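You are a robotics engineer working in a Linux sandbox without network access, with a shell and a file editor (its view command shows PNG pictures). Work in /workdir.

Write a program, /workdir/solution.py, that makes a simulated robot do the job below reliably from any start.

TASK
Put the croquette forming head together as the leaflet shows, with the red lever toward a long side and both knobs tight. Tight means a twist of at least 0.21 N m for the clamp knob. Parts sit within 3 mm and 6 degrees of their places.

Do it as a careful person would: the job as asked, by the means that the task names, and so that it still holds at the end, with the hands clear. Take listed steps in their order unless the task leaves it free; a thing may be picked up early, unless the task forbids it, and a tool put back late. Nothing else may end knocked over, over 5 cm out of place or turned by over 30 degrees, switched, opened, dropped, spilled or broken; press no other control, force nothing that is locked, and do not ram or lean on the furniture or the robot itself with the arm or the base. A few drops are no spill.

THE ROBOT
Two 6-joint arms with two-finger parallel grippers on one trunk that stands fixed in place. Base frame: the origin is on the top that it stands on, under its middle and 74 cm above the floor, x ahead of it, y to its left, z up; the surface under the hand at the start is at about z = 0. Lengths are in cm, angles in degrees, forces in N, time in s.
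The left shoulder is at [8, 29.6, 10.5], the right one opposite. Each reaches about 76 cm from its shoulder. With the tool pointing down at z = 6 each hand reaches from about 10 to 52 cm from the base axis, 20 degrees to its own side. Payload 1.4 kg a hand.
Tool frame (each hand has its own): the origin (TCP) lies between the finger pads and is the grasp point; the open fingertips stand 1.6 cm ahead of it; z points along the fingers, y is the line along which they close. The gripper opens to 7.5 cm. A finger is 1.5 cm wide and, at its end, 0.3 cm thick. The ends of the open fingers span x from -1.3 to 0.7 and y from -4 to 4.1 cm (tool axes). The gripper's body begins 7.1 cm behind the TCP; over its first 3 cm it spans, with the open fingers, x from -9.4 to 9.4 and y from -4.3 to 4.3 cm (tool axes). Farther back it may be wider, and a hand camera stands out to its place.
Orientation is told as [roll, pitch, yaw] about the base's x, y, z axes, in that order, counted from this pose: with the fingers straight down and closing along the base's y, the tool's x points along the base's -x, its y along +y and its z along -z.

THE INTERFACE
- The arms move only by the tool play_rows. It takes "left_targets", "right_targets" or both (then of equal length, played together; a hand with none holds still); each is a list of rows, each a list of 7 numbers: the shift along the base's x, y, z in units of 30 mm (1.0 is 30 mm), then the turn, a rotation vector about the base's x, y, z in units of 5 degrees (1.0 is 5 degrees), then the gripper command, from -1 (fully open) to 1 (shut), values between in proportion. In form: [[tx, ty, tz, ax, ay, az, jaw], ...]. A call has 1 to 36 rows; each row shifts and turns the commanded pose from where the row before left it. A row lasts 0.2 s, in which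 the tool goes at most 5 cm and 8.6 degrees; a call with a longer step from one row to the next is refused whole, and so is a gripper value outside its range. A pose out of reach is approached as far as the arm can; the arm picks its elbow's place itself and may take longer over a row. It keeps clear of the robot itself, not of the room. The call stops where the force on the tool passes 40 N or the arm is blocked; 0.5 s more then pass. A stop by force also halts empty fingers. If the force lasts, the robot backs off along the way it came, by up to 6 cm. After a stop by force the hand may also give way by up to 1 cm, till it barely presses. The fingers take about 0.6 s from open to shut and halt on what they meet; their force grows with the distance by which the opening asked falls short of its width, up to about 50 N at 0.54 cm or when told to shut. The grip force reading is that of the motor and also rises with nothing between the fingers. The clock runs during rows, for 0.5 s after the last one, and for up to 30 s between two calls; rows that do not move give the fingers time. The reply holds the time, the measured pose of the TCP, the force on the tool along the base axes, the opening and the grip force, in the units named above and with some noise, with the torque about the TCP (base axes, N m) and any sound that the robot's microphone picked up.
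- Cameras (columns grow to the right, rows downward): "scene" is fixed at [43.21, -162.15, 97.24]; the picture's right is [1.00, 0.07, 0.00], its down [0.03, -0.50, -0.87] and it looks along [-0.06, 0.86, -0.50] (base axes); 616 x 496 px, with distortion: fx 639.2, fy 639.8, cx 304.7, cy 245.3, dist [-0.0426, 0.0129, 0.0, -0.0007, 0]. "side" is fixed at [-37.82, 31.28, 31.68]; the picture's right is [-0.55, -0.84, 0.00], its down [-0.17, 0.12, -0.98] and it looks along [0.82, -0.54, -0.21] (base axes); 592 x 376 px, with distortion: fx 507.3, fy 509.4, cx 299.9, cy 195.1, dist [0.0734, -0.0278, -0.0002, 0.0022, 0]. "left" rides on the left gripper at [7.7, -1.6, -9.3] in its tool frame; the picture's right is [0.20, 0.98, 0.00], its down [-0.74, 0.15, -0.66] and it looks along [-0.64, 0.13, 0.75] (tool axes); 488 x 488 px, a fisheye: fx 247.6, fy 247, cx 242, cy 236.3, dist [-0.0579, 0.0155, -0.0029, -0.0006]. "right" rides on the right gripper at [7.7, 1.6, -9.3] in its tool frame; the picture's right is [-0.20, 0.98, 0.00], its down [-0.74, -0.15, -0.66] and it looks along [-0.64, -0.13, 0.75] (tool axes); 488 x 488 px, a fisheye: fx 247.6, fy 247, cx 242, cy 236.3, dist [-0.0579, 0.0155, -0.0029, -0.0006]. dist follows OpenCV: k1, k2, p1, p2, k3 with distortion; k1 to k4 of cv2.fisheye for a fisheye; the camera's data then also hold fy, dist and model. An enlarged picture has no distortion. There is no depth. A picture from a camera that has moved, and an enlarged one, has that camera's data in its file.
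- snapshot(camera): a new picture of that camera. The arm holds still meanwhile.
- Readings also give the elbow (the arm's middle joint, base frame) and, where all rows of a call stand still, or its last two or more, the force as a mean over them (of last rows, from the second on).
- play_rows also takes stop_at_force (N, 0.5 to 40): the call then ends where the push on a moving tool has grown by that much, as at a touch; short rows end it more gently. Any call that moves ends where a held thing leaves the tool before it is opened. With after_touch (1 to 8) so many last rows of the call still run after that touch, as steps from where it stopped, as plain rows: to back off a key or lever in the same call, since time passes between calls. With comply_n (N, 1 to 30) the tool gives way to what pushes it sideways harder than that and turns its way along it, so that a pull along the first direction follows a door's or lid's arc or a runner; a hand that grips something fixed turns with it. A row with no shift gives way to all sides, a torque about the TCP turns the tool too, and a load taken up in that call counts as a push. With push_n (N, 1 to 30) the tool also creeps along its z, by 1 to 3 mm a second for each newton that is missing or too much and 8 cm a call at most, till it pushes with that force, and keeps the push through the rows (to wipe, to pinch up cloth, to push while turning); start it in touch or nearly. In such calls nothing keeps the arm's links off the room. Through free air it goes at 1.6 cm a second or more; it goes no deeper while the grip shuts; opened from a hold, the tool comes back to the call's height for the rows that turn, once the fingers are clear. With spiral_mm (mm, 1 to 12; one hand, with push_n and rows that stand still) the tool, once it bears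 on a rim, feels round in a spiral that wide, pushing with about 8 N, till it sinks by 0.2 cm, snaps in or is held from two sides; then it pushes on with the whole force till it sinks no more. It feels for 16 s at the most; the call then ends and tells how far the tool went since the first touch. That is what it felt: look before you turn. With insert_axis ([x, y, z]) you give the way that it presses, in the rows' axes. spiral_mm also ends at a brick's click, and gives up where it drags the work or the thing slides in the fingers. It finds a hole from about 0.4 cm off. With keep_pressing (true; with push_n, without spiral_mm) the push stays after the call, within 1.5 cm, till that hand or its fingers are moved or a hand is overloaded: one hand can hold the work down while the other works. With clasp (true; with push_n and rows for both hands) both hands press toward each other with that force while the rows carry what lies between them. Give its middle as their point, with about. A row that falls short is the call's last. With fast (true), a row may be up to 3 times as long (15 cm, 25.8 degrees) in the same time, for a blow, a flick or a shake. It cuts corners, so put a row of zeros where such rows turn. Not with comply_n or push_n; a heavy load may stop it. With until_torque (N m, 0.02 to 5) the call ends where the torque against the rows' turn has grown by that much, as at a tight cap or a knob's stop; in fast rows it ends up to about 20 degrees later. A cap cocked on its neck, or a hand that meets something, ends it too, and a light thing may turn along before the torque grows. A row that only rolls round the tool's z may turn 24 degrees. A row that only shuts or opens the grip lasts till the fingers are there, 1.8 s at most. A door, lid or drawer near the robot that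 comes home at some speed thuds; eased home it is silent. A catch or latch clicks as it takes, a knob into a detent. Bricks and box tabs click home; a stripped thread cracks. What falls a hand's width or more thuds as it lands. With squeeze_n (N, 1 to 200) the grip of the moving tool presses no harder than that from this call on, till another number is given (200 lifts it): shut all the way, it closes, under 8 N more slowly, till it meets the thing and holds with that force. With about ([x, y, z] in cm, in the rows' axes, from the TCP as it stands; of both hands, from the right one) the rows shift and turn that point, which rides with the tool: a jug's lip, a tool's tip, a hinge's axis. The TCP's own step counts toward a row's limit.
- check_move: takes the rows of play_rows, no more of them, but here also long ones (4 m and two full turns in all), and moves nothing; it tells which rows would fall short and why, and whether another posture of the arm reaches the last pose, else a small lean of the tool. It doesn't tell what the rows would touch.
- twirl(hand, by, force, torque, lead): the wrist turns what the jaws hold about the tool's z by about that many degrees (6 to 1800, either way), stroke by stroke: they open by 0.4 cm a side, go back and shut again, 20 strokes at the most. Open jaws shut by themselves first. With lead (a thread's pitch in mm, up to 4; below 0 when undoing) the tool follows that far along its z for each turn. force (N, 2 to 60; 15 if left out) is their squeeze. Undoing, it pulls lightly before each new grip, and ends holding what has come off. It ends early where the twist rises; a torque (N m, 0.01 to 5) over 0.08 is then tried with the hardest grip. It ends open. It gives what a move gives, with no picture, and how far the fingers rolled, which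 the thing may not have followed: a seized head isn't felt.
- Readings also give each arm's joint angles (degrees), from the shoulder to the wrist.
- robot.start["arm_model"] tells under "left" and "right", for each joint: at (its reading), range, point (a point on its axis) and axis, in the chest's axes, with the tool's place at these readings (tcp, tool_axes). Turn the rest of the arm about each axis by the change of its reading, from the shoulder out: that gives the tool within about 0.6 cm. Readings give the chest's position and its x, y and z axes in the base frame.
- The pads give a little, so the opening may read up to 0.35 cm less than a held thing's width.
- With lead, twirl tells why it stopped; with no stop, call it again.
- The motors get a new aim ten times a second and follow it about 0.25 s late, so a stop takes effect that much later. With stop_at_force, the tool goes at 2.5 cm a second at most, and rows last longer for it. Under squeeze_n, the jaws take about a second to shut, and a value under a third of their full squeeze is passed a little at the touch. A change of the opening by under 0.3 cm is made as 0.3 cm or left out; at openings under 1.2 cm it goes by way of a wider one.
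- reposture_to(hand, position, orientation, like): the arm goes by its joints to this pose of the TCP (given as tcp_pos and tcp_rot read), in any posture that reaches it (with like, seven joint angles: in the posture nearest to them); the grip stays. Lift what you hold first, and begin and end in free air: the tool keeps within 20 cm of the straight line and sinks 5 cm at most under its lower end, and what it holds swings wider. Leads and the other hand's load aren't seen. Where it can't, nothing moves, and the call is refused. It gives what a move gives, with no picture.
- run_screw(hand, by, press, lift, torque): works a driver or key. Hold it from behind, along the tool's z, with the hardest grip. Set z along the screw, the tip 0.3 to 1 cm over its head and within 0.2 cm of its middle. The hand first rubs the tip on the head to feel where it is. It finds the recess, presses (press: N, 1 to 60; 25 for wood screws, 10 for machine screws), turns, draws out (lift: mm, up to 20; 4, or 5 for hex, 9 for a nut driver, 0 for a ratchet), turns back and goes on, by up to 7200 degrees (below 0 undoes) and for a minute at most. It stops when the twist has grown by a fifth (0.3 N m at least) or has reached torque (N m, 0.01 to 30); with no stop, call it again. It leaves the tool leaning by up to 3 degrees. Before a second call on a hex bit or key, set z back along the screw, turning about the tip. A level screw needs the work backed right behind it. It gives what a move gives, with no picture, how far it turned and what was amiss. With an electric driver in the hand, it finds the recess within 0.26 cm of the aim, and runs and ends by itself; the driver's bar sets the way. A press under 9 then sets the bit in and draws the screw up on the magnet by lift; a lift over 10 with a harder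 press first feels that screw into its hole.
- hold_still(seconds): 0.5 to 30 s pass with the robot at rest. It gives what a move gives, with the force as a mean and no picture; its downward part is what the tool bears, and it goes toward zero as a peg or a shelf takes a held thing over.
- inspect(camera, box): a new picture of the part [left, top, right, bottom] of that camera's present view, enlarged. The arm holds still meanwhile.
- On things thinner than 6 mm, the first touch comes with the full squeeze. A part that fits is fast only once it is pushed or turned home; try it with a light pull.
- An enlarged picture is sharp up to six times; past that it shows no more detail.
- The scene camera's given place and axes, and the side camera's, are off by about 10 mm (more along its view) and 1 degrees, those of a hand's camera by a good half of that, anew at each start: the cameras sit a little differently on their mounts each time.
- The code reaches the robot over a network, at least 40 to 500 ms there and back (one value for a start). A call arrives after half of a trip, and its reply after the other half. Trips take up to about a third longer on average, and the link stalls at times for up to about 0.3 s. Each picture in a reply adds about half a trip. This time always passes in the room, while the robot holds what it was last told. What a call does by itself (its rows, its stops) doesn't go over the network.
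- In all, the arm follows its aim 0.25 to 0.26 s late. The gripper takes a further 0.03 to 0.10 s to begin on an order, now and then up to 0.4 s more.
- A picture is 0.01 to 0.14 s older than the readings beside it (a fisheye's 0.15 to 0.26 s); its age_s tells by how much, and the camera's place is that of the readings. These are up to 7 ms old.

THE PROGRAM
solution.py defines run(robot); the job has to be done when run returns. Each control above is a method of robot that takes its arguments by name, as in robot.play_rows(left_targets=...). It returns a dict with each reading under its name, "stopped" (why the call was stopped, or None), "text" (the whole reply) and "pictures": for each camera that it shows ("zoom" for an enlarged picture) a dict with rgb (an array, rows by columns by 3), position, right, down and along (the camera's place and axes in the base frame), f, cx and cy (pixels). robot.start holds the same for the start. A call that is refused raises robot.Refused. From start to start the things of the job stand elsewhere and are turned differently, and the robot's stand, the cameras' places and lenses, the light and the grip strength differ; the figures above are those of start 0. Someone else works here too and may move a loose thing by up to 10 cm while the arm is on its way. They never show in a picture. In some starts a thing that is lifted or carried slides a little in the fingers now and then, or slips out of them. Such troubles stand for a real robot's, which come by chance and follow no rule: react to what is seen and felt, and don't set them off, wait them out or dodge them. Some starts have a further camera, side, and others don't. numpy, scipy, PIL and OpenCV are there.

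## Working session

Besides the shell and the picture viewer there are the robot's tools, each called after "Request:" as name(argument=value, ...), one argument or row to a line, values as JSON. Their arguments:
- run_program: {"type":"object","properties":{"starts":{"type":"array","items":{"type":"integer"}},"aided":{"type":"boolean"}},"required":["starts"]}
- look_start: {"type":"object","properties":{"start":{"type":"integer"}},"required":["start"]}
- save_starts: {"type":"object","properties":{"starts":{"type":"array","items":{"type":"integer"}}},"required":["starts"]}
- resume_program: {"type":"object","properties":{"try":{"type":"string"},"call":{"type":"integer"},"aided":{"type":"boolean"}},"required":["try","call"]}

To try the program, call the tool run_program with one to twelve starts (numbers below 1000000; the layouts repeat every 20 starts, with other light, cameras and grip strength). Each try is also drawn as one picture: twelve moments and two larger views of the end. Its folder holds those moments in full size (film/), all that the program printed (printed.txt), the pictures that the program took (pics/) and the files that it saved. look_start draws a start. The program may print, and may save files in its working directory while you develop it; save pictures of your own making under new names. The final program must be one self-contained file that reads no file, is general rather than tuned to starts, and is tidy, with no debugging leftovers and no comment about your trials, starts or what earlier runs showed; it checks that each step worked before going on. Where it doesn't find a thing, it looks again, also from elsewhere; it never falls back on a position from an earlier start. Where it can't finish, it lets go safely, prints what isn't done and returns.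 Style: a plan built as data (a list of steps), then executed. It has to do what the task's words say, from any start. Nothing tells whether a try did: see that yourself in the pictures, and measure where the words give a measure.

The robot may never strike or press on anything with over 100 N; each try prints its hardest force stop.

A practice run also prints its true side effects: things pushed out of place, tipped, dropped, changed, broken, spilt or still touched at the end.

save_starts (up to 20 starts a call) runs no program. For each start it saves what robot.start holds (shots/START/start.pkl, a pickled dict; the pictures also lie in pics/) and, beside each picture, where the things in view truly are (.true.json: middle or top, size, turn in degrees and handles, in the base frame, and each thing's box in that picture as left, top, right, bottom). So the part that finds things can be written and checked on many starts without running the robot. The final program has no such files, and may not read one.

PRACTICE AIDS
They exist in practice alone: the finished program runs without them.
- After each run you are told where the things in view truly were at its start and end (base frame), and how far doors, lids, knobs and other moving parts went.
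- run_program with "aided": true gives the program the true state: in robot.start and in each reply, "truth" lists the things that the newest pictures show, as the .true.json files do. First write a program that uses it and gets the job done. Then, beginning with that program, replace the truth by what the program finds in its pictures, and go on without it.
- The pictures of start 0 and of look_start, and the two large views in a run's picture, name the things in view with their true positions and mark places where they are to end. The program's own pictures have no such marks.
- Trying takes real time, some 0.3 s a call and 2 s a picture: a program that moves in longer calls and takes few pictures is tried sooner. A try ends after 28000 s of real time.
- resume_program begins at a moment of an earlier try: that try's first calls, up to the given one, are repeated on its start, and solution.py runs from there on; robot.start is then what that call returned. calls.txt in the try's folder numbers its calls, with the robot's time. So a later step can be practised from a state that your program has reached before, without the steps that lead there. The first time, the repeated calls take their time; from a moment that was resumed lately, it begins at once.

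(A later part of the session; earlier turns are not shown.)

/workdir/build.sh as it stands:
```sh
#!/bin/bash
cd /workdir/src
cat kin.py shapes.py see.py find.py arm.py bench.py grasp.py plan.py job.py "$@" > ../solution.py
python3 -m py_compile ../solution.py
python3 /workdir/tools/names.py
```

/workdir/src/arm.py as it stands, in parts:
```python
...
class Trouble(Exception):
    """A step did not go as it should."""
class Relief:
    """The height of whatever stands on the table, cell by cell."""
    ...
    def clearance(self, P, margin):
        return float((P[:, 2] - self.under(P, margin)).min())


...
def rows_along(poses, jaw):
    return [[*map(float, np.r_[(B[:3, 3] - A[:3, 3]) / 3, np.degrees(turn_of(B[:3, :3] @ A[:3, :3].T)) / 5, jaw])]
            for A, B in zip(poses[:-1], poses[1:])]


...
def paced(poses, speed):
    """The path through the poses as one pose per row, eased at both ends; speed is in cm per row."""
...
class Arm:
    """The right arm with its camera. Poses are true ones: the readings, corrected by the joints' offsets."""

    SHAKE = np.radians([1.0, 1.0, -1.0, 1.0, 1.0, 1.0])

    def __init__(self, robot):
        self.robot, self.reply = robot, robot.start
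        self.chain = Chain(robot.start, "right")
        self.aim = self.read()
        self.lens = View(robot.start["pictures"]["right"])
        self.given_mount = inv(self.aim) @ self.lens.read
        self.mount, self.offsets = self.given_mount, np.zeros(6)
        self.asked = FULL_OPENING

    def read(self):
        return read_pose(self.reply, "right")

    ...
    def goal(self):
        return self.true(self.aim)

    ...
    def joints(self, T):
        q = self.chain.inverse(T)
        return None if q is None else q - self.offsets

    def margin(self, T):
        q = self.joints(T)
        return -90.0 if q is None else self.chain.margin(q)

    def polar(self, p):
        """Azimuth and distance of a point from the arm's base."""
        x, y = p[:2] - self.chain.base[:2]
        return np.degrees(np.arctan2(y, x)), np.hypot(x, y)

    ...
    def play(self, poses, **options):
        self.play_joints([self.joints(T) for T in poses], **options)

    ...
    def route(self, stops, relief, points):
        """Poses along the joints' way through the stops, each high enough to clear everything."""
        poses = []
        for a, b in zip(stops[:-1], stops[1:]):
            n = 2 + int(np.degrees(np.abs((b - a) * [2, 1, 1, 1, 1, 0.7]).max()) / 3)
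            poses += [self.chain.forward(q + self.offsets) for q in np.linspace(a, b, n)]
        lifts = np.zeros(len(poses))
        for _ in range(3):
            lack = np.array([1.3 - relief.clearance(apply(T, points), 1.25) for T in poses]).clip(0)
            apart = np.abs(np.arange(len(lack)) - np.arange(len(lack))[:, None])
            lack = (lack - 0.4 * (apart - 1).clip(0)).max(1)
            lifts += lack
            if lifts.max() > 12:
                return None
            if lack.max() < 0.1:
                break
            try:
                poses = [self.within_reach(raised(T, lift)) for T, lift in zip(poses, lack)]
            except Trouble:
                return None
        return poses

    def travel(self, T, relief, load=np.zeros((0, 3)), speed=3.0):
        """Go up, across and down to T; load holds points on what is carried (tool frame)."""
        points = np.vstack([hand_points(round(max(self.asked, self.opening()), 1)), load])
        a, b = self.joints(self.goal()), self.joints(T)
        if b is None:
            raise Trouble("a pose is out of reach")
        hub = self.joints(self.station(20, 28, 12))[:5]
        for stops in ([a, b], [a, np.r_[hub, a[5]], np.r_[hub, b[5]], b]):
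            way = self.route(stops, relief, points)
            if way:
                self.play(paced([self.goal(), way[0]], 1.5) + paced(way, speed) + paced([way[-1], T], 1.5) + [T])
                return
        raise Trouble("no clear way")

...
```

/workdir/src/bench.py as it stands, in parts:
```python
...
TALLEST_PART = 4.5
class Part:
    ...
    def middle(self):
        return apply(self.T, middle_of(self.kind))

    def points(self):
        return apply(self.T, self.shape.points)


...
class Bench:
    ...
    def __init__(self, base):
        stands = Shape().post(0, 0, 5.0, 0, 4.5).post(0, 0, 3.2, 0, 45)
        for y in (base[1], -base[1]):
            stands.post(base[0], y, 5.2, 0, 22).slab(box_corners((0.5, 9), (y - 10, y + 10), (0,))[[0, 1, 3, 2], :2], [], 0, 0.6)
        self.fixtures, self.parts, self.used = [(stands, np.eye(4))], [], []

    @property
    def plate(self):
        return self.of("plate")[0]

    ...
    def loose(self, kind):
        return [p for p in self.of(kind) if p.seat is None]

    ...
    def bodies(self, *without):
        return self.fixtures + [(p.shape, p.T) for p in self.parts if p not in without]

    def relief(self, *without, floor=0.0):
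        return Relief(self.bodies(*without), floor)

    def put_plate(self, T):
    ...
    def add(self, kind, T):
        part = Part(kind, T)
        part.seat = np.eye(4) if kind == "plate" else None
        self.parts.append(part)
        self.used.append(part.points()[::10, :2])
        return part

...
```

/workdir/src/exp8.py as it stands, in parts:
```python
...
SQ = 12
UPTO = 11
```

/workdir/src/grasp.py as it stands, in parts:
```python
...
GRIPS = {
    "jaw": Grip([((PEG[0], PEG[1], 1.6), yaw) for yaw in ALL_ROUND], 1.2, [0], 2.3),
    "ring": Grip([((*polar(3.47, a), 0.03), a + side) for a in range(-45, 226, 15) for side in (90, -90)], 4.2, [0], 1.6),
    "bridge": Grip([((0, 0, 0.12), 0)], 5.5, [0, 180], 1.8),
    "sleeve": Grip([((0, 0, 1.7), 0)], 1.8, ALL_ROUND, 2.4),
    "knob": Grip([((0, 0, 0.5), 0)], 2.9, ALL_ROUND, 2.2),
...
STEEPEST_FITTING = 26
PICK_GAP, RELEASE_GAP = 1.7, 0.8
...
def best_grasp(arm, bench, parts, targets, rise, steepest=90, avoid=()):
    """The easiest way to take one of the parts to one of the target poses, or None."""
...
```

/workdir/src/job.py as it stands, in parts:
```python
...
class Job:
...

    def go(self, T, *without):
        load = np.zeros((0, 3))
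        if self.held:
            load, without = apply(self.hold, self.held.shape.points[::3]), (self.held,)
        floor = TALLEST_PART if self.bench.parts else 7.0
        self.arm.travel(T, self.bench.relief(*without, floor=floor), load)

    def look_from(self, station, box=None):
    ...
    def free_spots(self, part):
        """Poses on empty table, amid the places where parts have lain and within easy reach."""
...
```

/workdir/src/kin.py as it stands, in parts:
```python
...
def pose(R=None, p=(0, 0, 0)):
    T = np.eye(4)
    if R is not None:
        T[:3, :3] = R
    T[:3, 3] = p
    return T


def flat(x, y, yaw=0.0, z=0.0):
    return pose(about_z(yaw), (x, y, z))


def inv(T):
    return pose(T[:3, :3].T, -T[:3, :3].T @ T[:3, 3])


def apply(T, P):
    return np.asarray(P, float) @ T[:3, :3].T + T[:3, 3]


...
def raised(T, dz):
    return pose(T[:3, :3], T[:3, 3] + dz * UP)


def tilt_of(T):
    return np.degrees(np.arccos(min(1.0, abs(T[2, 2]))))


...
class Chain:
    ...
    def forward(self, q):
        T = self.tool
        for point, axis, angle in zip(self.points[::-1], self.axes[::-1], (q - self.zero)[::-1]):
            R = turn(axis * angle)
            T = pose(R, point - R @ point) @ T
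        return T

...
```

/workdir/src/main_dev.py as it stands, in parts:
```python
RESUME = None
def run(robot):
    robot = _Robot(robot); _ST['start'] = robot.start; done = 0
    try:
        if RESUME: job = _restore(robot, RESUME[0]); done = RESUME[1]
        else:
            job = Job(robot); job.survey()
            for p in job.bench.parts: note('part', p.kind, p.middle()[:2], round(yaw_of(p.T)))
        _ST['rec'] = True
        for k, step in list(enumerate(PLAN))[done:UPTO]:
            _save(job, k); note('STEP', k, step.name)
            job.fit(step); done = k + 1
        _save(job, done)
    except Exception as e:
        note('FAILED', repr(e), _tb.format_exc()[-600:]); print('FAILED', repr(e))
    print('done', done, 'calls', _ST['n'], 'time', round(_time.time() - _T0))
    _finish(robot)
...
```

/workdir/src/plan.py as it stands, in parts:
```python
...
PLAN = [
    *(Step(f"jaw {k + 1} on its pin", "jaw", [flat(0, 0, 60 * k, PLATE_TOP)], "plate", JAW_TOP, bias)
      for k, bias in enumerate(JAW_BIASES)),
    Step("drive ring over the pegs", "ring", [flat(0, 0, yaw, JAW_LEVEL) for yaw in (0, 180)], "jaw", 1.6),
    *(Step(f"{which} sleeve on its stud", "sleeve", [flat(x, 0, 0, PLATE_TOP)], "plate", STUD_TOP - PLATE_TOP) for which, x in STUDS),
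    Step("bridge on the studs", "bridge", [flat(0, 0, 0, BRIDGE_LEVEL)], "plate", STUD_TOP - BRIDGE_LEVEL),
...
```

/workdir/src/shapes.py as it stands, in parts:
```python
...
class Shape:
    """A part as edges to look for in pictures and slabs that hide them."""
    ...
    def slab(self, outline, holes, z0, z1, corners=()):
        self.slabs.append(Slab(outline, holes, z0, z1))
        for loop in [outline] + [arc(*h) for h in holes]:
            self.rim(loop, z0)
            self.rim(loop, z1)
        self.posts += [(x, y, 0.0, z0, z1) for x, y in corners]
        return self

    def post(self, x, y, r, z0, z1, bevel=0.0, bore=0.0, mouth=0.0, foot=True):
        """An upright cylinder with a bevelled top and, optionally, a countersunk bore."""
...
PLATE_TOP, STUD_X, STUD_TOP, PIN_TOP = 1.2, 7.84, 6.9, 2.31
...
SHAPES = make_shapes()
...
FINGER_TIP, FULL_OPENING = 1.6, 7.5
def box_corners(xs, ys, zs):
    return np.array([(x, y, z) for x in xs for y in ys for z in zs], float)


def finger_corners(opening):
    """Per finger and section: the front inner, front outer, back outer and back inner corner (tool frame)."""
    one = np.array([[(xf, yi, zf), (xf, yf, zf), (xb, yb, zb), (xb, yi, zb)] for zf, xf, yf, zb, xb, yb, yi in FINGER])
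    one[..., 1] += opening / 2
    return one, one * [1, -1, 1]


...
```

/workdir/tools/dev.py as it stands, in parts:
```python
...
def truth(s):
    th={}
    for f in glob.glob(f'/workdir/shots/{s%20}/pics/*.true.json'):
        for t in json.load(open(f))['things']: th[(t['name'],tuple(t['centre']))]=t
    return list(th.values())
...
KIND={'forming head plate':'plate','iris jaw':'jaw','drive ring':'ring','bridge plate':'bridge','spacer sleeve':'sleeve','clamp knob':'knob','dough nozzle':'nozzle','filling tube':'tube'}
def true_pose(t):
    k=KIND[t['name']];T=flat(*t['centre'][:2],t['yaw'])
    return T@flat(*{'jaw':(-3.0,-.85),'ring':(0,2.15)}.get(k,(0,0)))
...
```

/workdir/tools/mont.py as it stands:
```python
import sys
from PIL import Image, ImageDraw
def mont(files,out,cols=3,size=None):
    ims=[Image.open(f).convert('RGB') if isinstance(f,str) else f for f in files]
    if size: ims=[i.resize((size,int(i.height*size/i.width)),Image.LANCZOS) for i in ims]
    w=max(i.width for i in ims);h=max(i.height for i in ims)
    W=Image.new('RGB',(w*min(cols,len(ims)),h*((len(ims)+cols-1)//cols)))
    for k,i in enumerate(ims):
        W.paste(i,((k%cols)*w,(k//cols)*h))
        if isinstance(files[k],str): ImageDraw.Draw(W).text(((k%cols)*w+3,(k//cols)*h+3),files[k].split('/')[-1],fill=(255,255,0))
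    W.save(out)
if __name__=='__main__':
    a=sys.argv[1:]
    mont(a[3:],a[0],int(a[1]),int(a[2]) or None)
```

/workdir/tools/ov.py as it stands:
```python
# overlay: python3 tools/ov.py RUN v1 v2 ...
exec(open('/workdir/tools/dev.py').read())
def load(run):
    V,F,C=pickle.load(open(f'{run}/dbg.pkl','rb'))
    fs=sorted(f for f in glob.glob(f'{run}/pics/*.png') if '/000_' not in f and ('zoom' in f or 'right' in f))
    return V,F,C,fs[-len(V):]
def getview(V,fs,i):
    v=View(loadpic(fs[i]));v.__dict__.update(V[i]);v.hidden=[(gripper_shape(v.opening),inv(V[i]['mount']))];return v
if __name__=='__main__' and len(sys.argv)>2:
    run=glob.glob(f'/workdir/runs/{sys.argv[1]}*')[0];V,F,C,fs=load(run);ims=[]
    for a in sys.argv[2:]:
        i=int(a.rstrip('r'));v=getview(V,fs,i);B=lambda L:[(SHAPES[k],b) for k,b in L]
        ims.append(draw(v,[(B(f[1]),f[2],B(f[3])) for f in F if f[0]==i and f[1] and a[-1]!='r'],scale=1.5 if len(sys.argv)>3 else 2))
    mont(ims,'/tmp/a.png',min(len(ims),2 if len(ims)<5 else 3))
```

```bash
cd /workdir && sed -n '/STEP 6/,/FAILED/p' runs/015_start4/log.txt | grep -v "fit v" | cut -c1-130 | sed 's/  */ /g'; sed -n '/STEP 7/,/FAILED/p' runs/015_start4/log.txt | grep "fit v" | tail -22| cut -c1-130 | sed 's/  */ /g'
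```

```text
 191 662 STEP 6 drive ring over the pegs
 191 662 pick ring cost 1.4 az/r [-11.21 54.79] q [-15. 59. 41. 57. 94. 3.] lean 20
 194 675 settle [-0.28 -0.04 -0.51 0.1 0.68 0.01] [-5.5 1. -1.7]
 197 680 lower [ 0.02 -0.02 0.13 -0.07 -0.13 -0.05] [ 1.8 -0.4 1. ]
 200 689 picked w 4.20 hold vs plan [ 0.05 0.04 -0.15 0.05 0.46 -0.9 ]
 203 712 settle [-0.67 -0.12 -0.14 -0.65 1.81 0.05] [ 0.7 0.1 -1.6]
 204 714 MISS 0.439 [ 0.44 0.54 -0.22 1.65 -0.81 0.23]
 205 729 settle [-0.31 -0.07 -0.25 -0.36 0.84 0.2 ] [ 0.4 -0.1 -1. ]
 206 731 MISS 0.227 [ 0.19 0.3 -0.3 0.89 -0.34 0.09]
 207 745 settle [-0.27 -0.17 -0.26 -0.29 0.62 -0.14] [-0.3 -0.3 -1.7]
 208 746 MISS 0.182 [ 0.13 0.25 -0.34 0.59 -0.13 -0.07]
 209 759 settle [-0.09 -0.01 -0.5 -0.09 0.35 -0.07] [ 1.3 0.5 -2.4]
 210 760 MISS 0.079 [ 0.05 0.11 -0.52 0.18 -0.13 0.11]
 211 770 settle [-0.16 -0.02 -0.07 -0.02 0.53 -0.29] [ 0.4 0.1 -3.6]
 212 771 MISS 0.115 [ 0.11 0.13 -0.09 0.5 -0.44 -0.42]
 213 776 sink to 0.90 [ 0.2 0.08 1.12 0.4 -0.26 -0.32] [ 0.4 -1.4 -3.7]
 214 782 sink to -0.25 [ 0.1 -0.06 -0.01 -0.03 0.06 -0.25] [ 1. -1.1 -0.9]
 217 789 STEP 7 first sleeve on its stud
 217 789 pick sleeve cost 1.2 az/r [-19.24 43.83] q [-19. 34. 79. 49. 91. -5.] lean 14
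 220 800 settle [ 0.94 0.27 1.22 0.79 -3.12 0.14] [0.6 0.5 0.6]
 222 806 settle [ 0.36 0.13 0.19 0.25 -0.97 -0.15] [ 0.9 -0.1 0.2]
 224 811 settle [ 0.17 0.02 0.23 0.07 -0.56 -0.06] [ 0.9 -1.2 0.7]
 226 818 settle [ 0.11 0.07 0.26 -0.09 -0.34 0.01] [0.2 0.1 0.2]
 229 824 lower [ 0.01 0. 0.13 -0.11 -0.58 -0.19] [ 2. -0.3 1.1]
 232 832 picked w 1.68 hold vs plan [-0.08 0.01 0.1 -0.25 0.39 0.46]
 235 848 settle [-0.16 -0.01 -0.12 0.24 0.29 0.05] [ 1. -0.6 0.9]
 236 849 MISS 0.107 [-0.1 0.08 -0.13 0.43 0.53 0. ]
 237 858 settle [ 0.01 -0.05 0.04 0.08 -0.11 0.06] [0.5 0.4 0.3]
 238 859 MISS 0.074 [ 0.07 0.05 0.07 0.15 -0.05 0. ]
 239 865 sink to 5.00 [-0.07 0.13 4.81 0.25 0.34 0.1 ] [1.9 0.4 0.8]
 240 881 sink to -0.25 [-0.15 0.11 0.11 0.1 0.17 -0.03] [ 1.9 -0.3 3.6]
 243 889 STEP 8 second sleeve on its stud
 243 889 pick sleeve cost 0.9 az/r [-36.18 42.97] q [-33. 47. 59. 71. 92. -34.] lean 0
 246 899 settle [-0.09 0.04 -0.12 0.2 0.13 0.12] [ 1.1 -0.6 0.5]
 248 902 lower [-0.06 0. -0.23 0.13 -0.08 0.16] [ 1.5 -1.3 0. ]
 251 910 picked w 1.64 hold vs plan [ 0.05 -0.01 0.2 -0.12 0.36 -0.22]
 254 929 settle [-0.03 -0.02 0.17 -0.2 -0.31 0.01] [ 0.2 0.5 -0.1]
 255 930 MISS 0.040 [-0.02 0.04 0.18 -0.09 -0.46 0. ]
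 256 934 sink to 5.00 [ 0.02 -0.01 5.07 -0.2 -0.66 -0.1 ] [1.3 1.2 0.9]
 257 959 sink to -0.25 BLOCKED [ 0.01 -0.03 1.15 -0.17 -1.27 0. ] [-0.2 0. 7.6]
 257 959 FAILED Trouble('the sleeve did not go down') Traceback (most recent call last):
 219 793 fit v88 sleeve share 0.81 n 210 [-0.06 0.21 -0.3 -0.09 0.88 0.01]
 221 801 fit v89 sleeve share 0.80 n 210 [-0.05 0.05 0.02 0.22 0.2 -0.03]
 223 807 fit v90 sleeve share 0.79 n 210 [-0.01 0.07 -0.02 0.01 0.03 0.04]
 225 812 fit v91 sleeve share 0.79 n 210 [0.01 0.03 0.03 0.02 0.02 0.08]
 227 820 fit v92 sleeve share 0.79 n 210 [-0.06 -0.08 -0.04 -0.02 0.04 0.1 ]
 232 832 fit v93 sleeve share 0.77 n 144 [ 0.09 0.01 -0.11 0.21 0.1 -0.73]
 234 838 fit v94 sleeve share 0.74 n 144 [ 0.01 -0.01 0.01 -0.02 0.03 -0.18]
 234 838 fit v94 plate share 0.80 n 418 [-0.01 -0.06 0.09 -0.13 -0.17 -0.27]
 236 849 fit v95 sleeve share 0.73 n 144 [-0.01 -0. 0.01 -0.01 -0.02 -0.08]
 236 849 fit v95 plate share 0.82 n 367 [-0.04 0.08 0.04 -0.19 0.15 -0.11]
 238 859 fit v96 sleeve share 0.74 n 144 [-0. -0. 0.01 -0.02 0.02 -0.02]
 238 859 fit v96 plate share 0.81 n 373 [-0.04 0.1 -0.01 -0.19 0.23 -0.07]
 243 889 fit v97 plate share 0.79 n 343 [ 0.08 0.03 0.07 -0.35 0.5 0.14]
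 243 889 fit v97 sleeve share 0.76 n 159 [ 0.03 -0.01 0.02 0.34 1.37 0.05]
 245 894 fit v98 sleeve share 0.76 n 210 [-0.17 0.14 -0.25 -0.44 1.13 0.19]
 247 900 fit v99 sleeve share 0.76 n 210 [-0.01 0.17 0.04 -0.03 0.22 -0.03]
 251 910 fit v100 sleeve share 0.65 n 131 [-0.02 -0.01 0.03 -0.01 0.28 0.06]
 253 920 fit v101 sleeve share 0.72 n 130 [ 0.01 -0.01 0.01 -0.02 -0.04 0.17]
 253 920 fit v101 plate share 0.77 n 700 [ 0.24 -0.21 0.02 -0.67 0.43 -0.02]
 255 930 fit v102 sleeve share 0.70 n 130 [-0. -0. 0.01 -0.01 -0.05 0.12]
 255 930 fit v102 plate share 0.79 n 666 [-0.06 0.09 0.01 -0.52 0.43 -0.21]
```

```bash
cd /workdir && ls runs/015_start4/film | tail -5; ls runs/015_start4/ ; python3 tools/ov.py 015_start4 97 102; cat runs/015_start4/printed.txt | tail
```

```text
07_239s.png
08_298s.png
09_358s.png
10_445s.png
11_500s.png
calls.txt
dbg.pkl
film
film.png
log.txt
pics
printed.txt
solution.py
state0.pkl
state1.pkl
state2.pkl
state3.pkl
state4.pkl
state5.pkl
state6.pkl
state7.pkl
state8.pkl
FAILED Trouble('the sleeve did not go down')
done 8 calls 257 time 959
```

View /tmp/a.png

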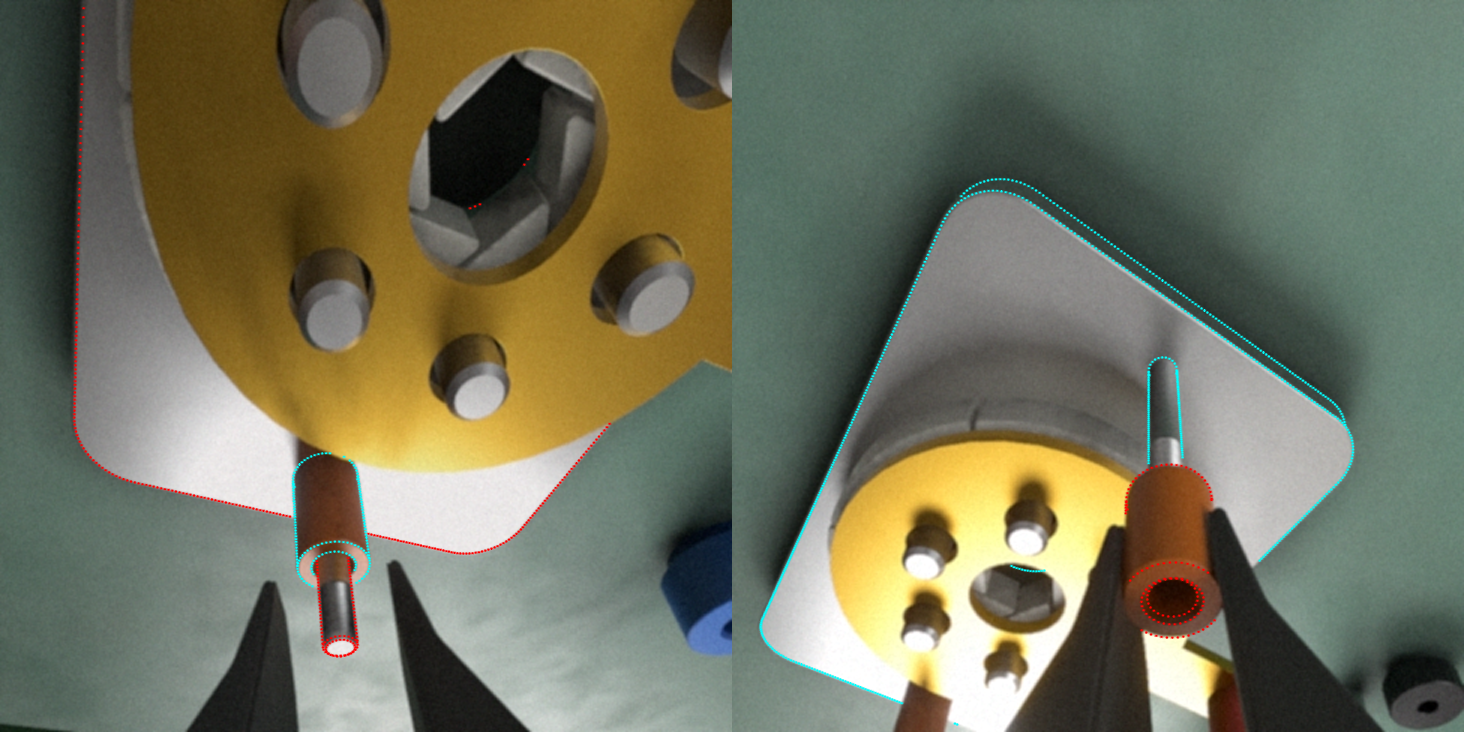

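```bash
cd /workdir && cat src/see.py src/find.py; cat tools/t14.py tools/dev.py
```

```text
# ---------------------------------------------------------------- pictures and edge fitting

class View:
    """A picture with its lens; T is where its camera is believed to be."""

    def __init__(self, picture):
        self.rgb = np.ascontiguousarray(picture["rgb"])
        self.f, self.cx, self.cy = picture["f"], picture["cx"], picture["cy"]
        self.fy = picture.get("fy", self.f)
        self.fisheye = picture["dist"] if picture.get("model") == "fisheye" else None
        axes = np.array([picture["right"], picture["down"], picture["along"]]).T
        self.read = pose(nearest_rotation(axes), picture["position"])
        self.T = self.read
        self.image = cv2.GaussianBlur(((self.rgb.astype(np.float32) + 8) / 128) ** GAMMA, (0, 0), 0.7)
        self.hidden, self.fields = [], {}

    def project(self, P):
        """Pixels of points given in the camera's frame."""
        x, y, z = P[..., 0], P[..., 1], P[..., 2]
        if self.fisheye is None:
            s = 1 / np.maximum(z, 1e-3)
        else:
            r = np.hypot(x, y) + 1e-9
            a = np.arctan2(r, z)
            b, k = np.minimum(a, 1.3) ** 2, self.fisheye
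            s = a * (1 + b * (k[0] + b * (k[1] + b * (k[2] + b * k[3])))) / r
        return np.stack([self.cx + self.f * s * x, self.cy + self.fy * s * y], -1)

    def shows(self, uv, rim=4):
        h, w = self.rgb.shape[:2]
        ok = (uv[..., 0] > rim) & (uv[..., 1] > rim) & (uv[..., 0] < w - 1 - rim) & (uv[..., 1] < h - 1 - rim)
        if self.fisheye is not None:
            ok &= np.hypot(uv[..., 0] - self.cx, uv[..., 1] - self.cy) < 1.04 * self.f - rim
        return ok

    def clear(self, P, grow=0.12):
        """Which points (camera frame) are in the picture and not behind what the hand brings along."""
        ok = self.shows(self.project(P)) & (P[:, 2] > 0)
        for shape, B in self.hidden:
            back = inv(B)
            ok[ok] = ~shape.blocks(apply(back, P[ok]), back[:3, 3], grow)
        return ok

    def directions(self, blur):
        if blur not in self.fields:
            self.fields[blur] = edge_directions(128 * self.image ** (0.5 / GAMMA), blur)
        return self.fields[blur]

    def sample(self, uv, image=None):
        uv = uv.astype(np.float32)
        return cv2.remap(self.image if image is None else image, uv[..., 0], uv[..., 1],
                         cv2.INTER_LINEAR, borderMode=cv2.BORDER_REPLICATE)


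class Edges:
    """The edge points that bodies [(shape, pose in the frame X)] show, X being given in the camera's frame."""

    def __init__(self, view, bodies, X, others=(), most=700):
        P, T = [], []
        for k, (shape, B) in enumerate(bodies):
            p, t = shape.edges(inv(X @ B)[:3, 3])
            P.append(apply(B, p))
            T.append(t @ B[:3, :3].T)
        P, T = np.vstack(P), np.vstack(T)
        index = np.nonzero(view.clear(apply(X, P)))[0]
        blockers = [(s, X @ B, -0.035) for s, B in bodies] + [(s, B, 0.12) for s, B in others]
        for shape, B, grow in blockers:
            back = inv(B)
            index = index[~shape.blocks(apply(back @ X, P[index]), back[:3, 3], grow)]
        if len(index) > most:
            index = index[np.linspace(0, len(index) - 1, most).astype(int)]
        self.view, self.index, self.P, self.T = view, index, P[index], T[index]

    def seen(self, X):
        """Pixels, unit normals, and the normal shift per nudge of X."""
        P, T = apply(X, self.P), self.T @ X[:3, :3].T
        uv = self.view.project(P)
        along = unit(self.view.project(P + 0.01 * T) - uv)
        normal = np.c_[-along[:, 1], along[:, 0]]
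        m = unit(np.cross(P, T))
        gain = ((self.view.project(P + 0.01 * m) - uv) * normal).sum(1) / 0.01
        m = (m * gain[:, None]) @ X[:3, :3]
        return uv, normal, np.c_[m, np.cross(self.P, m)]

    def peaks(self, uv, normal, reach):
        """Offsets (pixels) and weights of the edges found along each normal."""
        line = uv[:, None] + np.arange(-reach - 2, reach + 3)[None, :, None] * normal[:, None]
        along = np.c_[normal[:, 1], -normal[:, 0]][:, None]
        rows = [self.view.sample(line + s * along) for s in (-1.5, 0, 1.5)]
        mean = sum(rows) / 3
        g = np.linalg.norm(mean[:, 2:] - mean[:, :-2], axis=2) / 2
        a, b, c = g[:, :-2], g[:, 1:-1], g[:, 2:]
        offset = np.arange(-reach, reach + 1) + np.clip(0.5 * (a - c) / np.minimum(a - 2 * b + c, -1e-9), -0.5, 0.5)
        sideways = np.linalg.norm(rows[2] - rows[0], axis=2)[:, 2:-2] / 3
        strength = np.maximum(b - sideways, 0) * ((b >= a) & (b > c)) / mean[:, 2:-2].mean(2) ** (1 - 0.5 / GAMMA)
        strength *= 64 / GAMMA
        return offset, strength ** 2 / (strength ** 2 + EDGE_LEVEL ** 2)


GAMMA = 2.0
EDGE_LEVEL = 5.0
Fit = namedtuple("Fit", "X info share count")


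def fit_edges(view, bodies, X, spread, others=(), reach=10, prior=None):
    """Refine the pose X (in the camera's frame); spread is the prior's standard deviation per nudge."""
    prior = X if prior is None else prior
    spread = np.asarray(spread, float)
    stiff = np.diag(1 / spread ** 2) if spread.ndim == 1 else np.linalg.inv(spread)
    info, share, count = np.zeros((6, 6)), 0.0, 0
    widths = [w for w in (reach / 2.0, reach / 4.0) if w > 1.6] + [1.5, 1.0]
    for stage, width in enumerate(widths):
        if stage in (0, len(widths) - 2):
            edges = Edges(view, bodies, X, others)
        count = len(edges.P)
        if count < 12:
            return Fit(X, np.zeros((6, 6)), 0.0, count)
        uv, normal, J = edges.seen(X)
        offset, strength = edges.peaks(uv, normal, int(2.5 * width + 2))
        d, pull = np.zeros(6), gap(X, prior)
        for _ in range(6):
            miss = offset - (J @ d)[:, None]
            w = strength * np.exp(-0.5 * (miss / width) ** 2)
            w /= w.sum(1, keepdims=True) + 0.15
            weight = w.sum(1)
            info = (J.T * weight) @ J / (EDGE_NOISE * width) ** 2
            d = np.linalg.solve(info + stiff, J.T @ (w * offset).sum(1) / (EDGE_NOISE * width) ** 2 + stiff @ pull)
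        X, share = nudge(X, d), weight.mean()
    return Fit(X, info, share, count)


EDGE_NOISE = 2.0


def best_shift(view, bodies, X, grid, others=(), blur=2.0):
    """Of the poses nudge(X, d) for d in grid, the one whose edges agree best with the picture."""
    edges = Edges(view, bodies, X, others, most=260)
    if len(edges.P) < 12:
        return X, 0.0
    field = view.directions(blur)
    uv, normal, _ = edges.seen(X)
    kind = direction_index(normal)
    P = edges.P + grid[:, None, :3] + np.cross(grid[:, None, 3:], edges.P)
    at = np.round(view.project(apply(X, P))).astype(int)
    h, w = field.shape[1:]
    score = field[kind, np.clip(at[..., 1], 0, h - 1), np.clip(at[..., 0], 0, w - 1)].mean(1)
    return nudge(X, grid[np.argmax(score)]), float(score.max())


def direction_index(normal):
    return np.round(np.arctan2(normal[:, 1], normal[:, 0]) / np.pi * 8).astype(int) % 8


def edge_directions(image, blur):
    """For eight directions, how much each pixel lies on an edge with that normal (0 to 1)."""
    gx, gy = cv2.Sobel(image, cv2.CV_32F, 1, 0, scale=0.125), cv2.Sobel(image, cv2.CV_32F, 0, 1, scale=0.125)
    xx, xy, yy = (cv2.GaussianBlur((a * b).sum(2), (0, 0), 0.8) for a, b in ((gx, gx), (gx, gy), (gy, gy)))
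    power = np.hypot(xx - yy, 2 * xy)
    angle = np.arctan2(2 * xy, xx - yy)
    level = power / (power + EDGE_LEVEL ** 2)
    layers = []
    for k in range(8):
        layer = level * np.maximum(np.cos(angle - k * np.pi / 4), 0) ** 2
        size = 2 * int(blur / 2) + 1
        layer = cv2.GaussianBlur(cv2.dilate(layer.astype(np.float32), np.ones((size, size))), (0, 0), blur / 2)
        layer[[0, -1]] = layer[:, [0, -1]] = 0
        layers.append(layer)
    return np.array(layers)


def lattice(*spans):
    """All nudges on a grid; each span is (half width, step) or None."""
    axes = [np.arange(-round(s[0] / s[1]), round(s[0] / s[1]) + 1) * s[1] if s else [0.0] for s in spans]
    return np.stack(np.meshgrid(*axes, indexing="ij"), -1).reshape(-1, 6)


# ---------------------------------------------------------------- finding things on the table

FACES = {"plate": PLATE_TOP, "ring": RING_TOP, "bridge": BRIDGE_TOP, "jaw": JAW_TOP,
         "nozzle": NOZZLE_TOP, "sleeve": SLEEVE_TOP, "knob": KNOB_TOP, "tube": TUBE_TOP}
PERIODS = {"plate": 180, "ring": 360, "bridge": 180, "jaw": 360}
LYING = np.array([0.6, 0.6, 0.2, 0.008, 0.008, 0.1])


def middle_of(kind):
    """The middle of a part's main body, in its own frame."""
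    return np.array([3.5, 0.9, 0.0]) if kind == "jaw" else np.zeros(3)


def about_middle(kind, T):
    """A part as a body around its middle, and that middle's pose."""
    shift = pose(p=middle_of(kind))
    return [(SHAPES[kind], inv(shift))], T @ shift


class Overhead:
    """A picture redrawn as the level z would look from straight above."""

    def __init__(self, view, z=1.4, centre=None, half=36.0, cell=0.15, steepest=66):
        self.view, self.z, self.cell, self.eye = view, z, cell, view.T[:3, 3]
        self.corner = (self.eye[:2] if centre is None else centre[:2]) - half
        self.n = 4 * int(half / cell / 2)
        P = self.places(np.stack(np.meshgrid(np.arange(self.n), np.arange(self.n)), -1))
        seen = apply(inv(view.T), P)
        uv = view.project(seen)
        self.image = view.sample(uv)
        clear = view.clear(seen[2::4, 2::4].reshape(-1, 3), 0.2).reshape(self.n // 4, -1)
        self.valid = cv2.resize(clear.astype(np.float32), None, fx=4, fy=4) > 0.9
        self.valid &= unit(self.eye - P)[..., 2] > np.cos(np.radians(steepest))
        self.fields = {}

    def places(self, cells):
        return np.concatenate([self.corner + self.cell * cells, np.full(cells.shape[:-1] + (1,), self.z)], -1)

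    def field(self, blur, stride):
        if (blur, stride) not in self.fields:
            field = edge_directions(128 * self.image ** (0.5 / GAMMA), blur) * self.valid
            self.fields[blur, stride] = np.ascontiguousarray(field[:, ::stride, ::stride], np.float32)
        return self.fields[blur, stride]

    def matches(self, kind, most, least=0.3, slack=0.0):
        """The likeliest poses of an upright part, by the edges of its top face, as (score, pose)."""
        shape, top = SHAPES[kind], FACES[kind]
        on_face = np.nonzero(np.abs(shape.points[:, 2] - top) < 0.03)[0]
        on_face = on_face[np.linspace(0, len(on_face) - 1, 90 if kind in PERIODS else 48).astype(int)]
        points, tangents = shape.points[on_face] - middle_of(kind), shape.tangents[on_face]
        scale = (self.eye[2] - self.z) / (self.eye[2] - top)
        stride = 2 if kind in PERIODS else 1
        field = self.field(2 * stride + round(slack / self.cell), stride)
        yaws = np.arange(0, PERIODS[kind], 7.5 if kind == "jaw" else 4) if kind in PERIODS else [0.0]
        pad, n = int(12 * scale / self.cell / stride), field.shape[1]
        field = np.pad(field, ((0, 0), (pad, pad), (pad, pad)))
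        best, best_yaw = np.zeros((n, n), np.float32), np.zeros((n, n))
        for yaw in yaws:
            R = about_z(yaw)
            at = np.round(points @ R.T * scale / self.cell / stride).astype(int) + pad
            normal = tangents @ (about_z(90) @ R).T
            total = np.zeros((n, n), np.float32)
            for k, (x, y, _) in zip(direction_index(normal), at):
                total += field[k, y:y + n, x:x + n]
            best_yaw[total > best] = yaw
            best = np.maximum(best, total)
        best /= len(points)
        found = []
        while len(found) < most and best.max() > least:
            y, x = np.unravel_index(best.argmax(), best.shape)
            p = self.eye + (self.places(stride * np.array([x, y])) - self.eye) / scale
            found.append((float(best[y, x]), flat(p[0], p[1], best_yaw[y, x]) @ pose(p=-middle_of(kind))))
            cv2.circle(best, (int(x), int(y)), int(1.2 / self.cell / stride), 0, -1)
        return found


def fit_part(view, kind, T, spread=LYING, others=(), reach=6):
    """Refine a part's pose T (base frame) in one picture."""
    bodies, middle = about_middle(kind, T)
    eye = inv(view.T)
    fit = fit_edges(view, bodies, eye @ middle, spread, [(s, eye @ B) for s, B in others], reach)
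    return fit._replace(X=view.T @ fit.X @ bodies[0][1])


def vote(views, shape, poses, blur):
    """How well the shape's edges agree with all the pictures, for each of the poses."""
    pick = np.linspace(0, len(shape.points) - 1, 110).astype(int)
    ends = np.r_[shape.points[pick], shape.points[pick] + 0.2 * shape.tangents[pick]]
    scores = np.zeros(len(poses))
    for view in views:
        field = view.directions(blur) - view.directions(blur).mean(0)
        X = inv(view.T) @ poses
        uv = view.project((ends @ X[:, :3, :3].transpose(0, 2, 1) + X[:, None, :3, 3]).astype(np.float32))
        uv, ahead = uv[:, :len(pick)], uv[:, len(pick):]
        kind = (direction_index((ahead - uv).reshape(-1, 2)).reshape(len(poses), -1) + 4) % 8
        at = np.clip(uv + 0.5, 0, len(field[0]) - 1).astype(int)
        scores += (field[kind, at[..., 1], at[..., 0]] * view.shows(uv, 12)).mean(1)
    return scores


def find_leaflet(views, base):
    """The pose of the leaflet, which stands facing the arm's base, and the votes for it."""
    shape, rough = SHAPES["leaflet"], []
    offsets = np.array([flat(x, y) for x in np.arange(-36, 37, 2.0) for y in np.arange(36, 76, 1.5)])
    for yaw in np.arange(-110, 11, 3.0):
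        poses = flat(base[0], base[1], yaw) @ offsets
        scores = vote(views, shape, poses, 8)
        rough.append((scores.max(), poses[scores.argmax()]))
    around = np.array([flat(d[0], d[1], d[5]) for d in lattice((2.4, 0.4), (1.6, 0.4), None, None, None, (3, 0.75))])
    poses = np.vstack([T @ around for _, T in sorted(rough, key=lambda r: -r[0])[:5]])
    scores = vote(views, shape, poses, 3)
    return poses[scores.argmax()], scores.max()
exec(open('/workdir/tools/dev.py').read())
import time
st=pickle.load(open(f'shots/0/start.pkl','rb'))
class R: start=st
arm=Arm(R)
def spots(b,part):
    rel=b.relief(part);hull=cv2.convexHull(np.vstack(b.used).astype(np.float32));out=[]
    for r in (28,34,40):
        for az in range(-20,80,8):
            p=arm.chain.base+np.r_[polar(r,az),0]
            for yaw in ([0] if part.kind not in PERIODS else range(0,360,45)):
                T=flat(p[0],p[1],yaw)@pose(p=-middle_of(part.kind));P=apply(T,part.shape.points[::6])
                if rel.under(P,2.5).max()<.05 and cv2.pointPolygonTest(hull,(p[0],p[1]),True)>3:out.append(T)
    return out
for s in (map(int,sys.argv[1:]) if len(sys.argv)>1 else range(20)):
    b=Bench(arm.chain.base);t0=time.time()
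    for t in truth(s):
        if t['name'] in KIND:b.add(KIND[t['name']],true_pose(t))
        elif 'leaflet' in t['name']:b.fixtures.append((SHAPES['leaflet'],flat(*t['centre'][:2],t['yaw'])@flat(0,-9.65)))
    out=[]
    def d(g,T):
        G=T@g.hand;return '%d/%d'%(tilt_of(G),np.degrees(arm.joints(G)[5]))
    for step in PLAN:
        tg=[b.plate.T@x for x in step.seats]
        g=best_grasp(arm,b,b.loose(step.kind),tg,step.depth+1.2,STEEPEST_FITTING);o=step.kind[0]
        if g is None:
            p=min(b.loose(step.kind),key=lambda p:arm.polar(p.middle())[1]);sp=spots(b,p)
            g=best_grasp(arm,b,[p],sp,2)
            if g is None:out.append(o+':FAIL(r%d,%d spots)'%(arm.polar(p.middle())[1],len(sp)));b.parts.remove(p);continue
            o+='[%s %.1f]'%(d(g,p.T),g.cost);p.T=g.target
            g=best_grasp(arm,b,[p],tg,step.depth+1.2,STEEPEST_FITTING)
            if g is None:out.append(o+':FAIL2');continue
        out.append(o+':%s>%s %.1f'%(d(g,g.part.T),d(g,g.target).split('/')[1],g.cost));g.part.T=g.target;g.part.seat=inv(b.plate.T)@g.target
    print(s,'%.0fs'%(time.time()-t0),' '.join(out))
import json,pickle,glob,sys,os
sys.path.insert(0,'/workdir/tools')
for _f in ['kin','shapes','see','find','arm','bench','grasp','plan','job']: exec(open(f'/workdir/src/{_f}.py').read())
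from PIL import Image
from mont import mont
np.set_printoptions(precision=3,suppress=True,linewidth=200)
def loadpic(fn):
    c=json.load(open(fn.replace('.png','.json')));c['rgb']=np.array(Image.open(fn).convert('RGB'));return c
def truth(s):
    th={}
    for f in glob.glob(f'/workdir/shots/{s%20}/pics/*.true.json'):
        for t in json.load(open(f))['things']: th[(t['name'],tuple(t['centre']))]=t
    return list(th.values())
def draw(view,items,scale=2,im=None):
    im=cv2.resize(view.rgb,None,fx=scale,fy=scale,interpolation=cv2.INTER_CUBIC) if im is None else im
    for k,(bodies,X,*rest) in enumerate(items):
        e=Edges(view,bodies,X,rest[0] if rest else (),most=900)
        if len(e.P)==0: continue
        for u in (view.project(apply(X,e.P))+.5)*scale-.5:
            cv2.circle(im,(int(round(u[0]*16)),int(round(u[1]*16))),10,[(255,0,0),(0,255,255),(255,0,255),(0,255,0)][k%4],-1,cv2.LINE_AA,4)
    return Image.fromarray(im)
I4=np.eye(4)
KIND={'forming head plate':'plate','iris jaw':'jaw','drive ring':'ring','bridge plate':'bridge','spacer sleeve':'sleeve','clamp knob':'knob','dough nozzle':'nozzle','filling tube':'tube'}
def true_pose(t):
    k=KIND[t['name']];T=flat(*t['centre'][:2],t['yaw'])
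    return T@flat(*{'jaw':(-3.0,-.85),'ring':(0,2.15)}.get(k,(0,0)))
def mkview(d):
    v=View.__new__(View);v.__dict__.update(d);v.image=cv2.GaussianBlur(((v.rgb.astype(np.float32)+8)/128)**GAMMA,(0,0),.7);v.fields={};v.hidden=[];return v
def mkarm(model,chest,given):
    a=Arm.__new__(Arm);a.chain=Chain({'arm_model':model,'chest position':chest},'right');a.given_mount=a.mount=given;a.offsets=np.zeros(6);return a
```

```bash
cd /workdir && python3 - <<'E'
import re
def sub(f,a,b):
    s=open(f).read(); assert s.count(a)==1,(f,a,s.count(a)); open(f,'w').write(s.replace(a,b))
sub('src/arm.py','''    SHAKE = np.radians([1.0, 1.0, -1.0, 1.0, 1.0, 1.0])
''','''    SHAKE = np.radians([1.0, 1.0, -1.0, 1.0, 1.0, 1.0])
    HEADROOM, ELBOWROOM = 3.2, 2.0
''')
sub('src/arm.py','''        self.asked = FULL_OPENING

''','''        self.asked = FULL_OPENING
        self.stands = Relief([(stands_shape(self.chain.base), np.eye(4))])

''')
sub('src/arm.py','''            lack = np.array([1.3 - relief.clearance(apply(T, points), 1.25) for T in poses]).clip(0)''',
'''            lack = np.array([self.HEADROOM - relief.clearance(apply(T, points), self.ELBOWROOM) for T in poses]).clip(0)''')
sub('src/arm.py','''            if lifts.max() > 12:''','''            if lifts.max() > 15:''')
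sub('src/arm.py','''                return None
        return poses
''','''                return None
        return poses if all(self.stands.clearance(apply(T, points), 0.0) > 0 for T in poses) else None
''')
sub('src/arm.py','''                self.play(paced([self.goal(), way[0]], 1.5) + paced(way, speed) + paced([way[-1], T], 1.5) + [T])''',
'''                self.play(paced([self.goal(), way[0]], 1.5) + way[:1] + paced(way, speed) + way[-1:] + paced([way[-1], T], 1.5) + [T])''')
sub('src/bench.py','''        stands = Shape().post(0, 0, 5.0, 0, 4.5).post(0, 0, 3.2, 0, 45)
        for y in (base[1], -base[1]):
            stands.post(base[0], y, 5.2, 0, 22).slab(box_corners((0.5, 9), (y - 10, y + 10), (0,))[[0, 1, 3, 2], :2], [], 0, 0.6)
        self.fixtures, self.parts, self.used = [(stands, np.eye(4))], [], []
''','''        self.fixtures, self.parts, self.used = [(stands_shape(base), np.eye(4))], [], []
''')
sub('src/bench.py','''    def relief(self, *without, floor=0.0):
        return Relief(self.bodies(*without), floor)
''','''    def relief(self, *without):
        return Relief(self.bodies(*without))

    def skyline(self, carried):
        """What the hand has to pass over: the known things, and any part that could stand anywhere."""
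        return Relief(self.bodies(carried)[1:], TALLEST_PART if self.parts else STUD_TOP - 1.5)
''')
sub('src/shapes.py','''def finger_corners(opening):''','''def stands_shape(base):
    """The robot's own column and the feet of its arms; base is where one arm stands."""
    stands = Shape().post(0, 0, 5.0, 0, 4.5).post(0, 0, 3.2, 0, 45)
    for y in (base[1], -base[1]):
        foot = box_corners((0.5, 9), (y - 10, y + 10), (0,))[[0, 1, 3, 2], :2]
        stands.post(base[0], y, 5.2, 0, 22).slab(foot, [], 0, 0.6)
    return stands


def finger_corners(opening):''')
sub('src/job.py','''    def go(self, T, *without):
        load = np.zeros((0, 3))
        if self.held:
            load, without = apply(self.hold, self.held.shape.points[::3]), (self.held,)
        floor = TALLEST_PART if self.bench.parts else 7.0
        self.arm.travel(T, self.bench.relief(*without, floor=floor), load)
''','''    def go(self, T):
        load = apply(self.hold, self.held.shape.points[::3]) if self.held else np.zeros((0, 3))
        self.arm.travel(T, self.bench.skyline(self.held), load)
''')
sub('src/debug.py','''        for k, step in list(enumerate(PLAN))[done:UPTO]:
''','''        for k, step in list(enumerate(PLAN))[done:UPTO]:
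            if k in SKIP: continue
''')
sub('src/debug.py','RESUME = None\n','RESUME = None; SKIP = ()\n')
E
cat > tools/t15.py <<'E'
# offline: planner + routes over the layouts
exec(open('/workdir/tools/dev.py').read())
import time
st=pickle.load(open(f'shots/0/start.pkl','rb'))
class R:
    start=st
    class Refused(Exception):pass
def fake(job):
    arm=job.arm;arm.rows=0;arm.top=0
    def pj(path,**k):
        if any(q is None for q in path): raise Trouble('out of reach')
        P=[arm.aim]+[arm.chain.forward(q) for q in path];rows=np.array(rows_along(P,0))
        if min(arm.chain.margin(q) for q in path)<-0.5: print('  LIMIT',min(arm.chain.margin(q) for q in path))
        if np.linalg.norm(rows[:,:3],axis=1).max()*3>5 or np.linalg.norm(rows[:,3:6],axis=1).max()*5>8.6:print('  STEP')
        arm.aim=P[-1];arm.rows+=len(path);arm.top=max(arm.top,max(p[2,3] for p in P))
    arm.play_joints=pj;arm.opening=lambda:arm.asked;arm.read=lambda:arm.aim
def bench_of(job,s):
    b=job.bench
    for t in truth(s):
        if t['name'] in KIND:b.add(KIND[t['name']],true_pose(t))
        elif 'leaflet' in t['name']:b.fixtures.append((SHAPES['leaflet'],flat(*t['centre'][:2],t['yaw'])@flat(0,-9.65)))
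    return b
if __name__=='__main__':
  for s in (map(int,sys.argv[1:]) if len(sys.argv)>1 else range(20)):
    job=Job(R);arm=job.arm;fake(job);t0=time.time();b=bench_of(job,s);out=[]
    def carry(g,rise):
        gr=GRIPS[g.part.kind];arm.asked=min(7.5,gr.width+PICK_GAP);arm.top=0
        job.go(raised(g.part.T@g.hand,gr.rise)@pose(p=(0,0,-2.5)));job.held,job.hold=g.part,inv(g.hand);arm.asked=gr.width
        job.go(raised(g.target,rise)@g.hand);g.part.T=g.target;job.held=None;arm.aim=raised(g.target@g.hand,gr.rise+.5)
    def d(g,T):
        G=T@g.hand;return '%d/%d'%(tilt_of(G),np.degrees(arm.joints(G)[5]))
    for step in PLAN:
      try:
        tg=[b.plate.T@x for x in step.seats]
        g=best_grasp(arm,b,b.loose(step.kind),tg,step.depth+1.2,STEEPEST_FITTING);o=step.kind[0]
        if g is None:
            p=min(b.loose(step.kind),key=lambda p:arm.polar(p.middle())[1]);sp=job.free_spots(p)
            g=best_grasp(arm,b,[p],sp,2)
            if g is None:out.append(o+':FAIL(r%d,%d spots)'%(arm.polar(p.middle())[1],len(sp)));b.parts.remove(p);continue
            o+='[%s %.1f]'%(d(g,p.T),g.cost);carry(g,4)
            g=best_grasp(arm,b,[p],tg,step.depth+1.2,STEEPEST_FITTING)
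            if g is None:out.append(o+':FAIL2');continue
        o+=':%s %.1f'%(d(g,g.part.T),g.cost) if g.cost>2 else '';carry(g,step.depth+1.4);g.part.seat=inv(b.plate.T)@g.target
        out.append(o+('^%d'%arm.top if arm.top>16 else ''))
      except Trouble as e:
        out.append(o+':TROUBLE(%s r%d)'%(e,arm.polar(g.part.middle())[1]));job.held=None;g.part.T=g.target;g.part.seat=inv(b.plate.T)@g.target
    print(s,'%.0fs'%(time.time()-t0),arm.rows,' '.join(out),flush=True)
E
sed -i 's/^UPTO = 11/UPTO = 14; SKIP = (0, 1, 2, 3, 4, 5, 6, 11)/' src/exp8.py; ./build.sh debug.py main_dev.py exp8.py
(python3 tools/t15.py 0 1 2 3 4 5 6 7 8 9 > /tmp/o1 2>&1 &  python3 tools/t15.py 10 11 12 13 14 15 16 17 18 19 > /tmp/o2 2>&1; wait); cat /tmp/o1 /tmp/o2
```

```text
0 4s 656 j j j j j j r s s b k k n[43/46 1.5] t[43/-38 1.4]
1 4s 659 j j j j j j r s s b k k n[38/-8 1.4] t
2 3s 661 j j j j j j r s s b k k n[43/0 1.3] t^16
3 3s 612 j j j j j j r s s b k k n t^16
4 3s 562 j j j j j j r s s b k k n t^16
5 3s 578 j j j j j j r s s b k k n t^16
6 4s 659 j j j j j j:14/-46 2.4 r s s b k k[43/-36 1.4] n t^16
7 4s 744 j j j j j j[38/31 1.2] r[32/2 1.0] s s b:11/35 2.8 k k n[47/32 1.8] t^16
8 3s 578 j j j j j j:7/29 2.6 r s s b k k:FAIL(r68,23 spots) n t
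9 3s 609 j j j j j j r s s b k k n[38/-42 1.3] t^16
10 3s 595 j j j j j j r s s b k k n t^16
11 3s 660 j j j j j j r s s b k k[32/-48 1.3] n t^16
12 3s 645 j j j j j j r s s b k k n[38/-8 1.4] t:11/37 2.2^16
13 3s 616 j j j j j j r s s b k k n t
14 3s 624 j j j j j j r s s b k k n[43/41 1.5] t
15 4s 736 j j j j j j[11/28 0.7] r s s[43/3 1.3] b k k n t
16 4s 708 j j j j j j:25/46 2.6 r s s[43/-15 1.4] b k k n[32/-4 1.2] t
17 3s 719 j j j j j j r[32/6 1.0] s s b:24/-106 4.5 k k n t^16
18 3s 671 j j j j j j r s s b:24/-107 3.6 k k n t[43/2 1.3]
19 3s 596 j j j j j j:19/-68 3.6:TROUBLE(a pose is out of reach r51) r s s b k k n[32/-6 1.2] t^16Traceback (most recent call last):
  File "<stdin>", line 59, in <module>
  File "<stdin>", line 3, in sub
AssertionError: ('src/debug.py', '        for k, step in list(enumerate(PLAN))[done:UPTO]:\n', 0)
```

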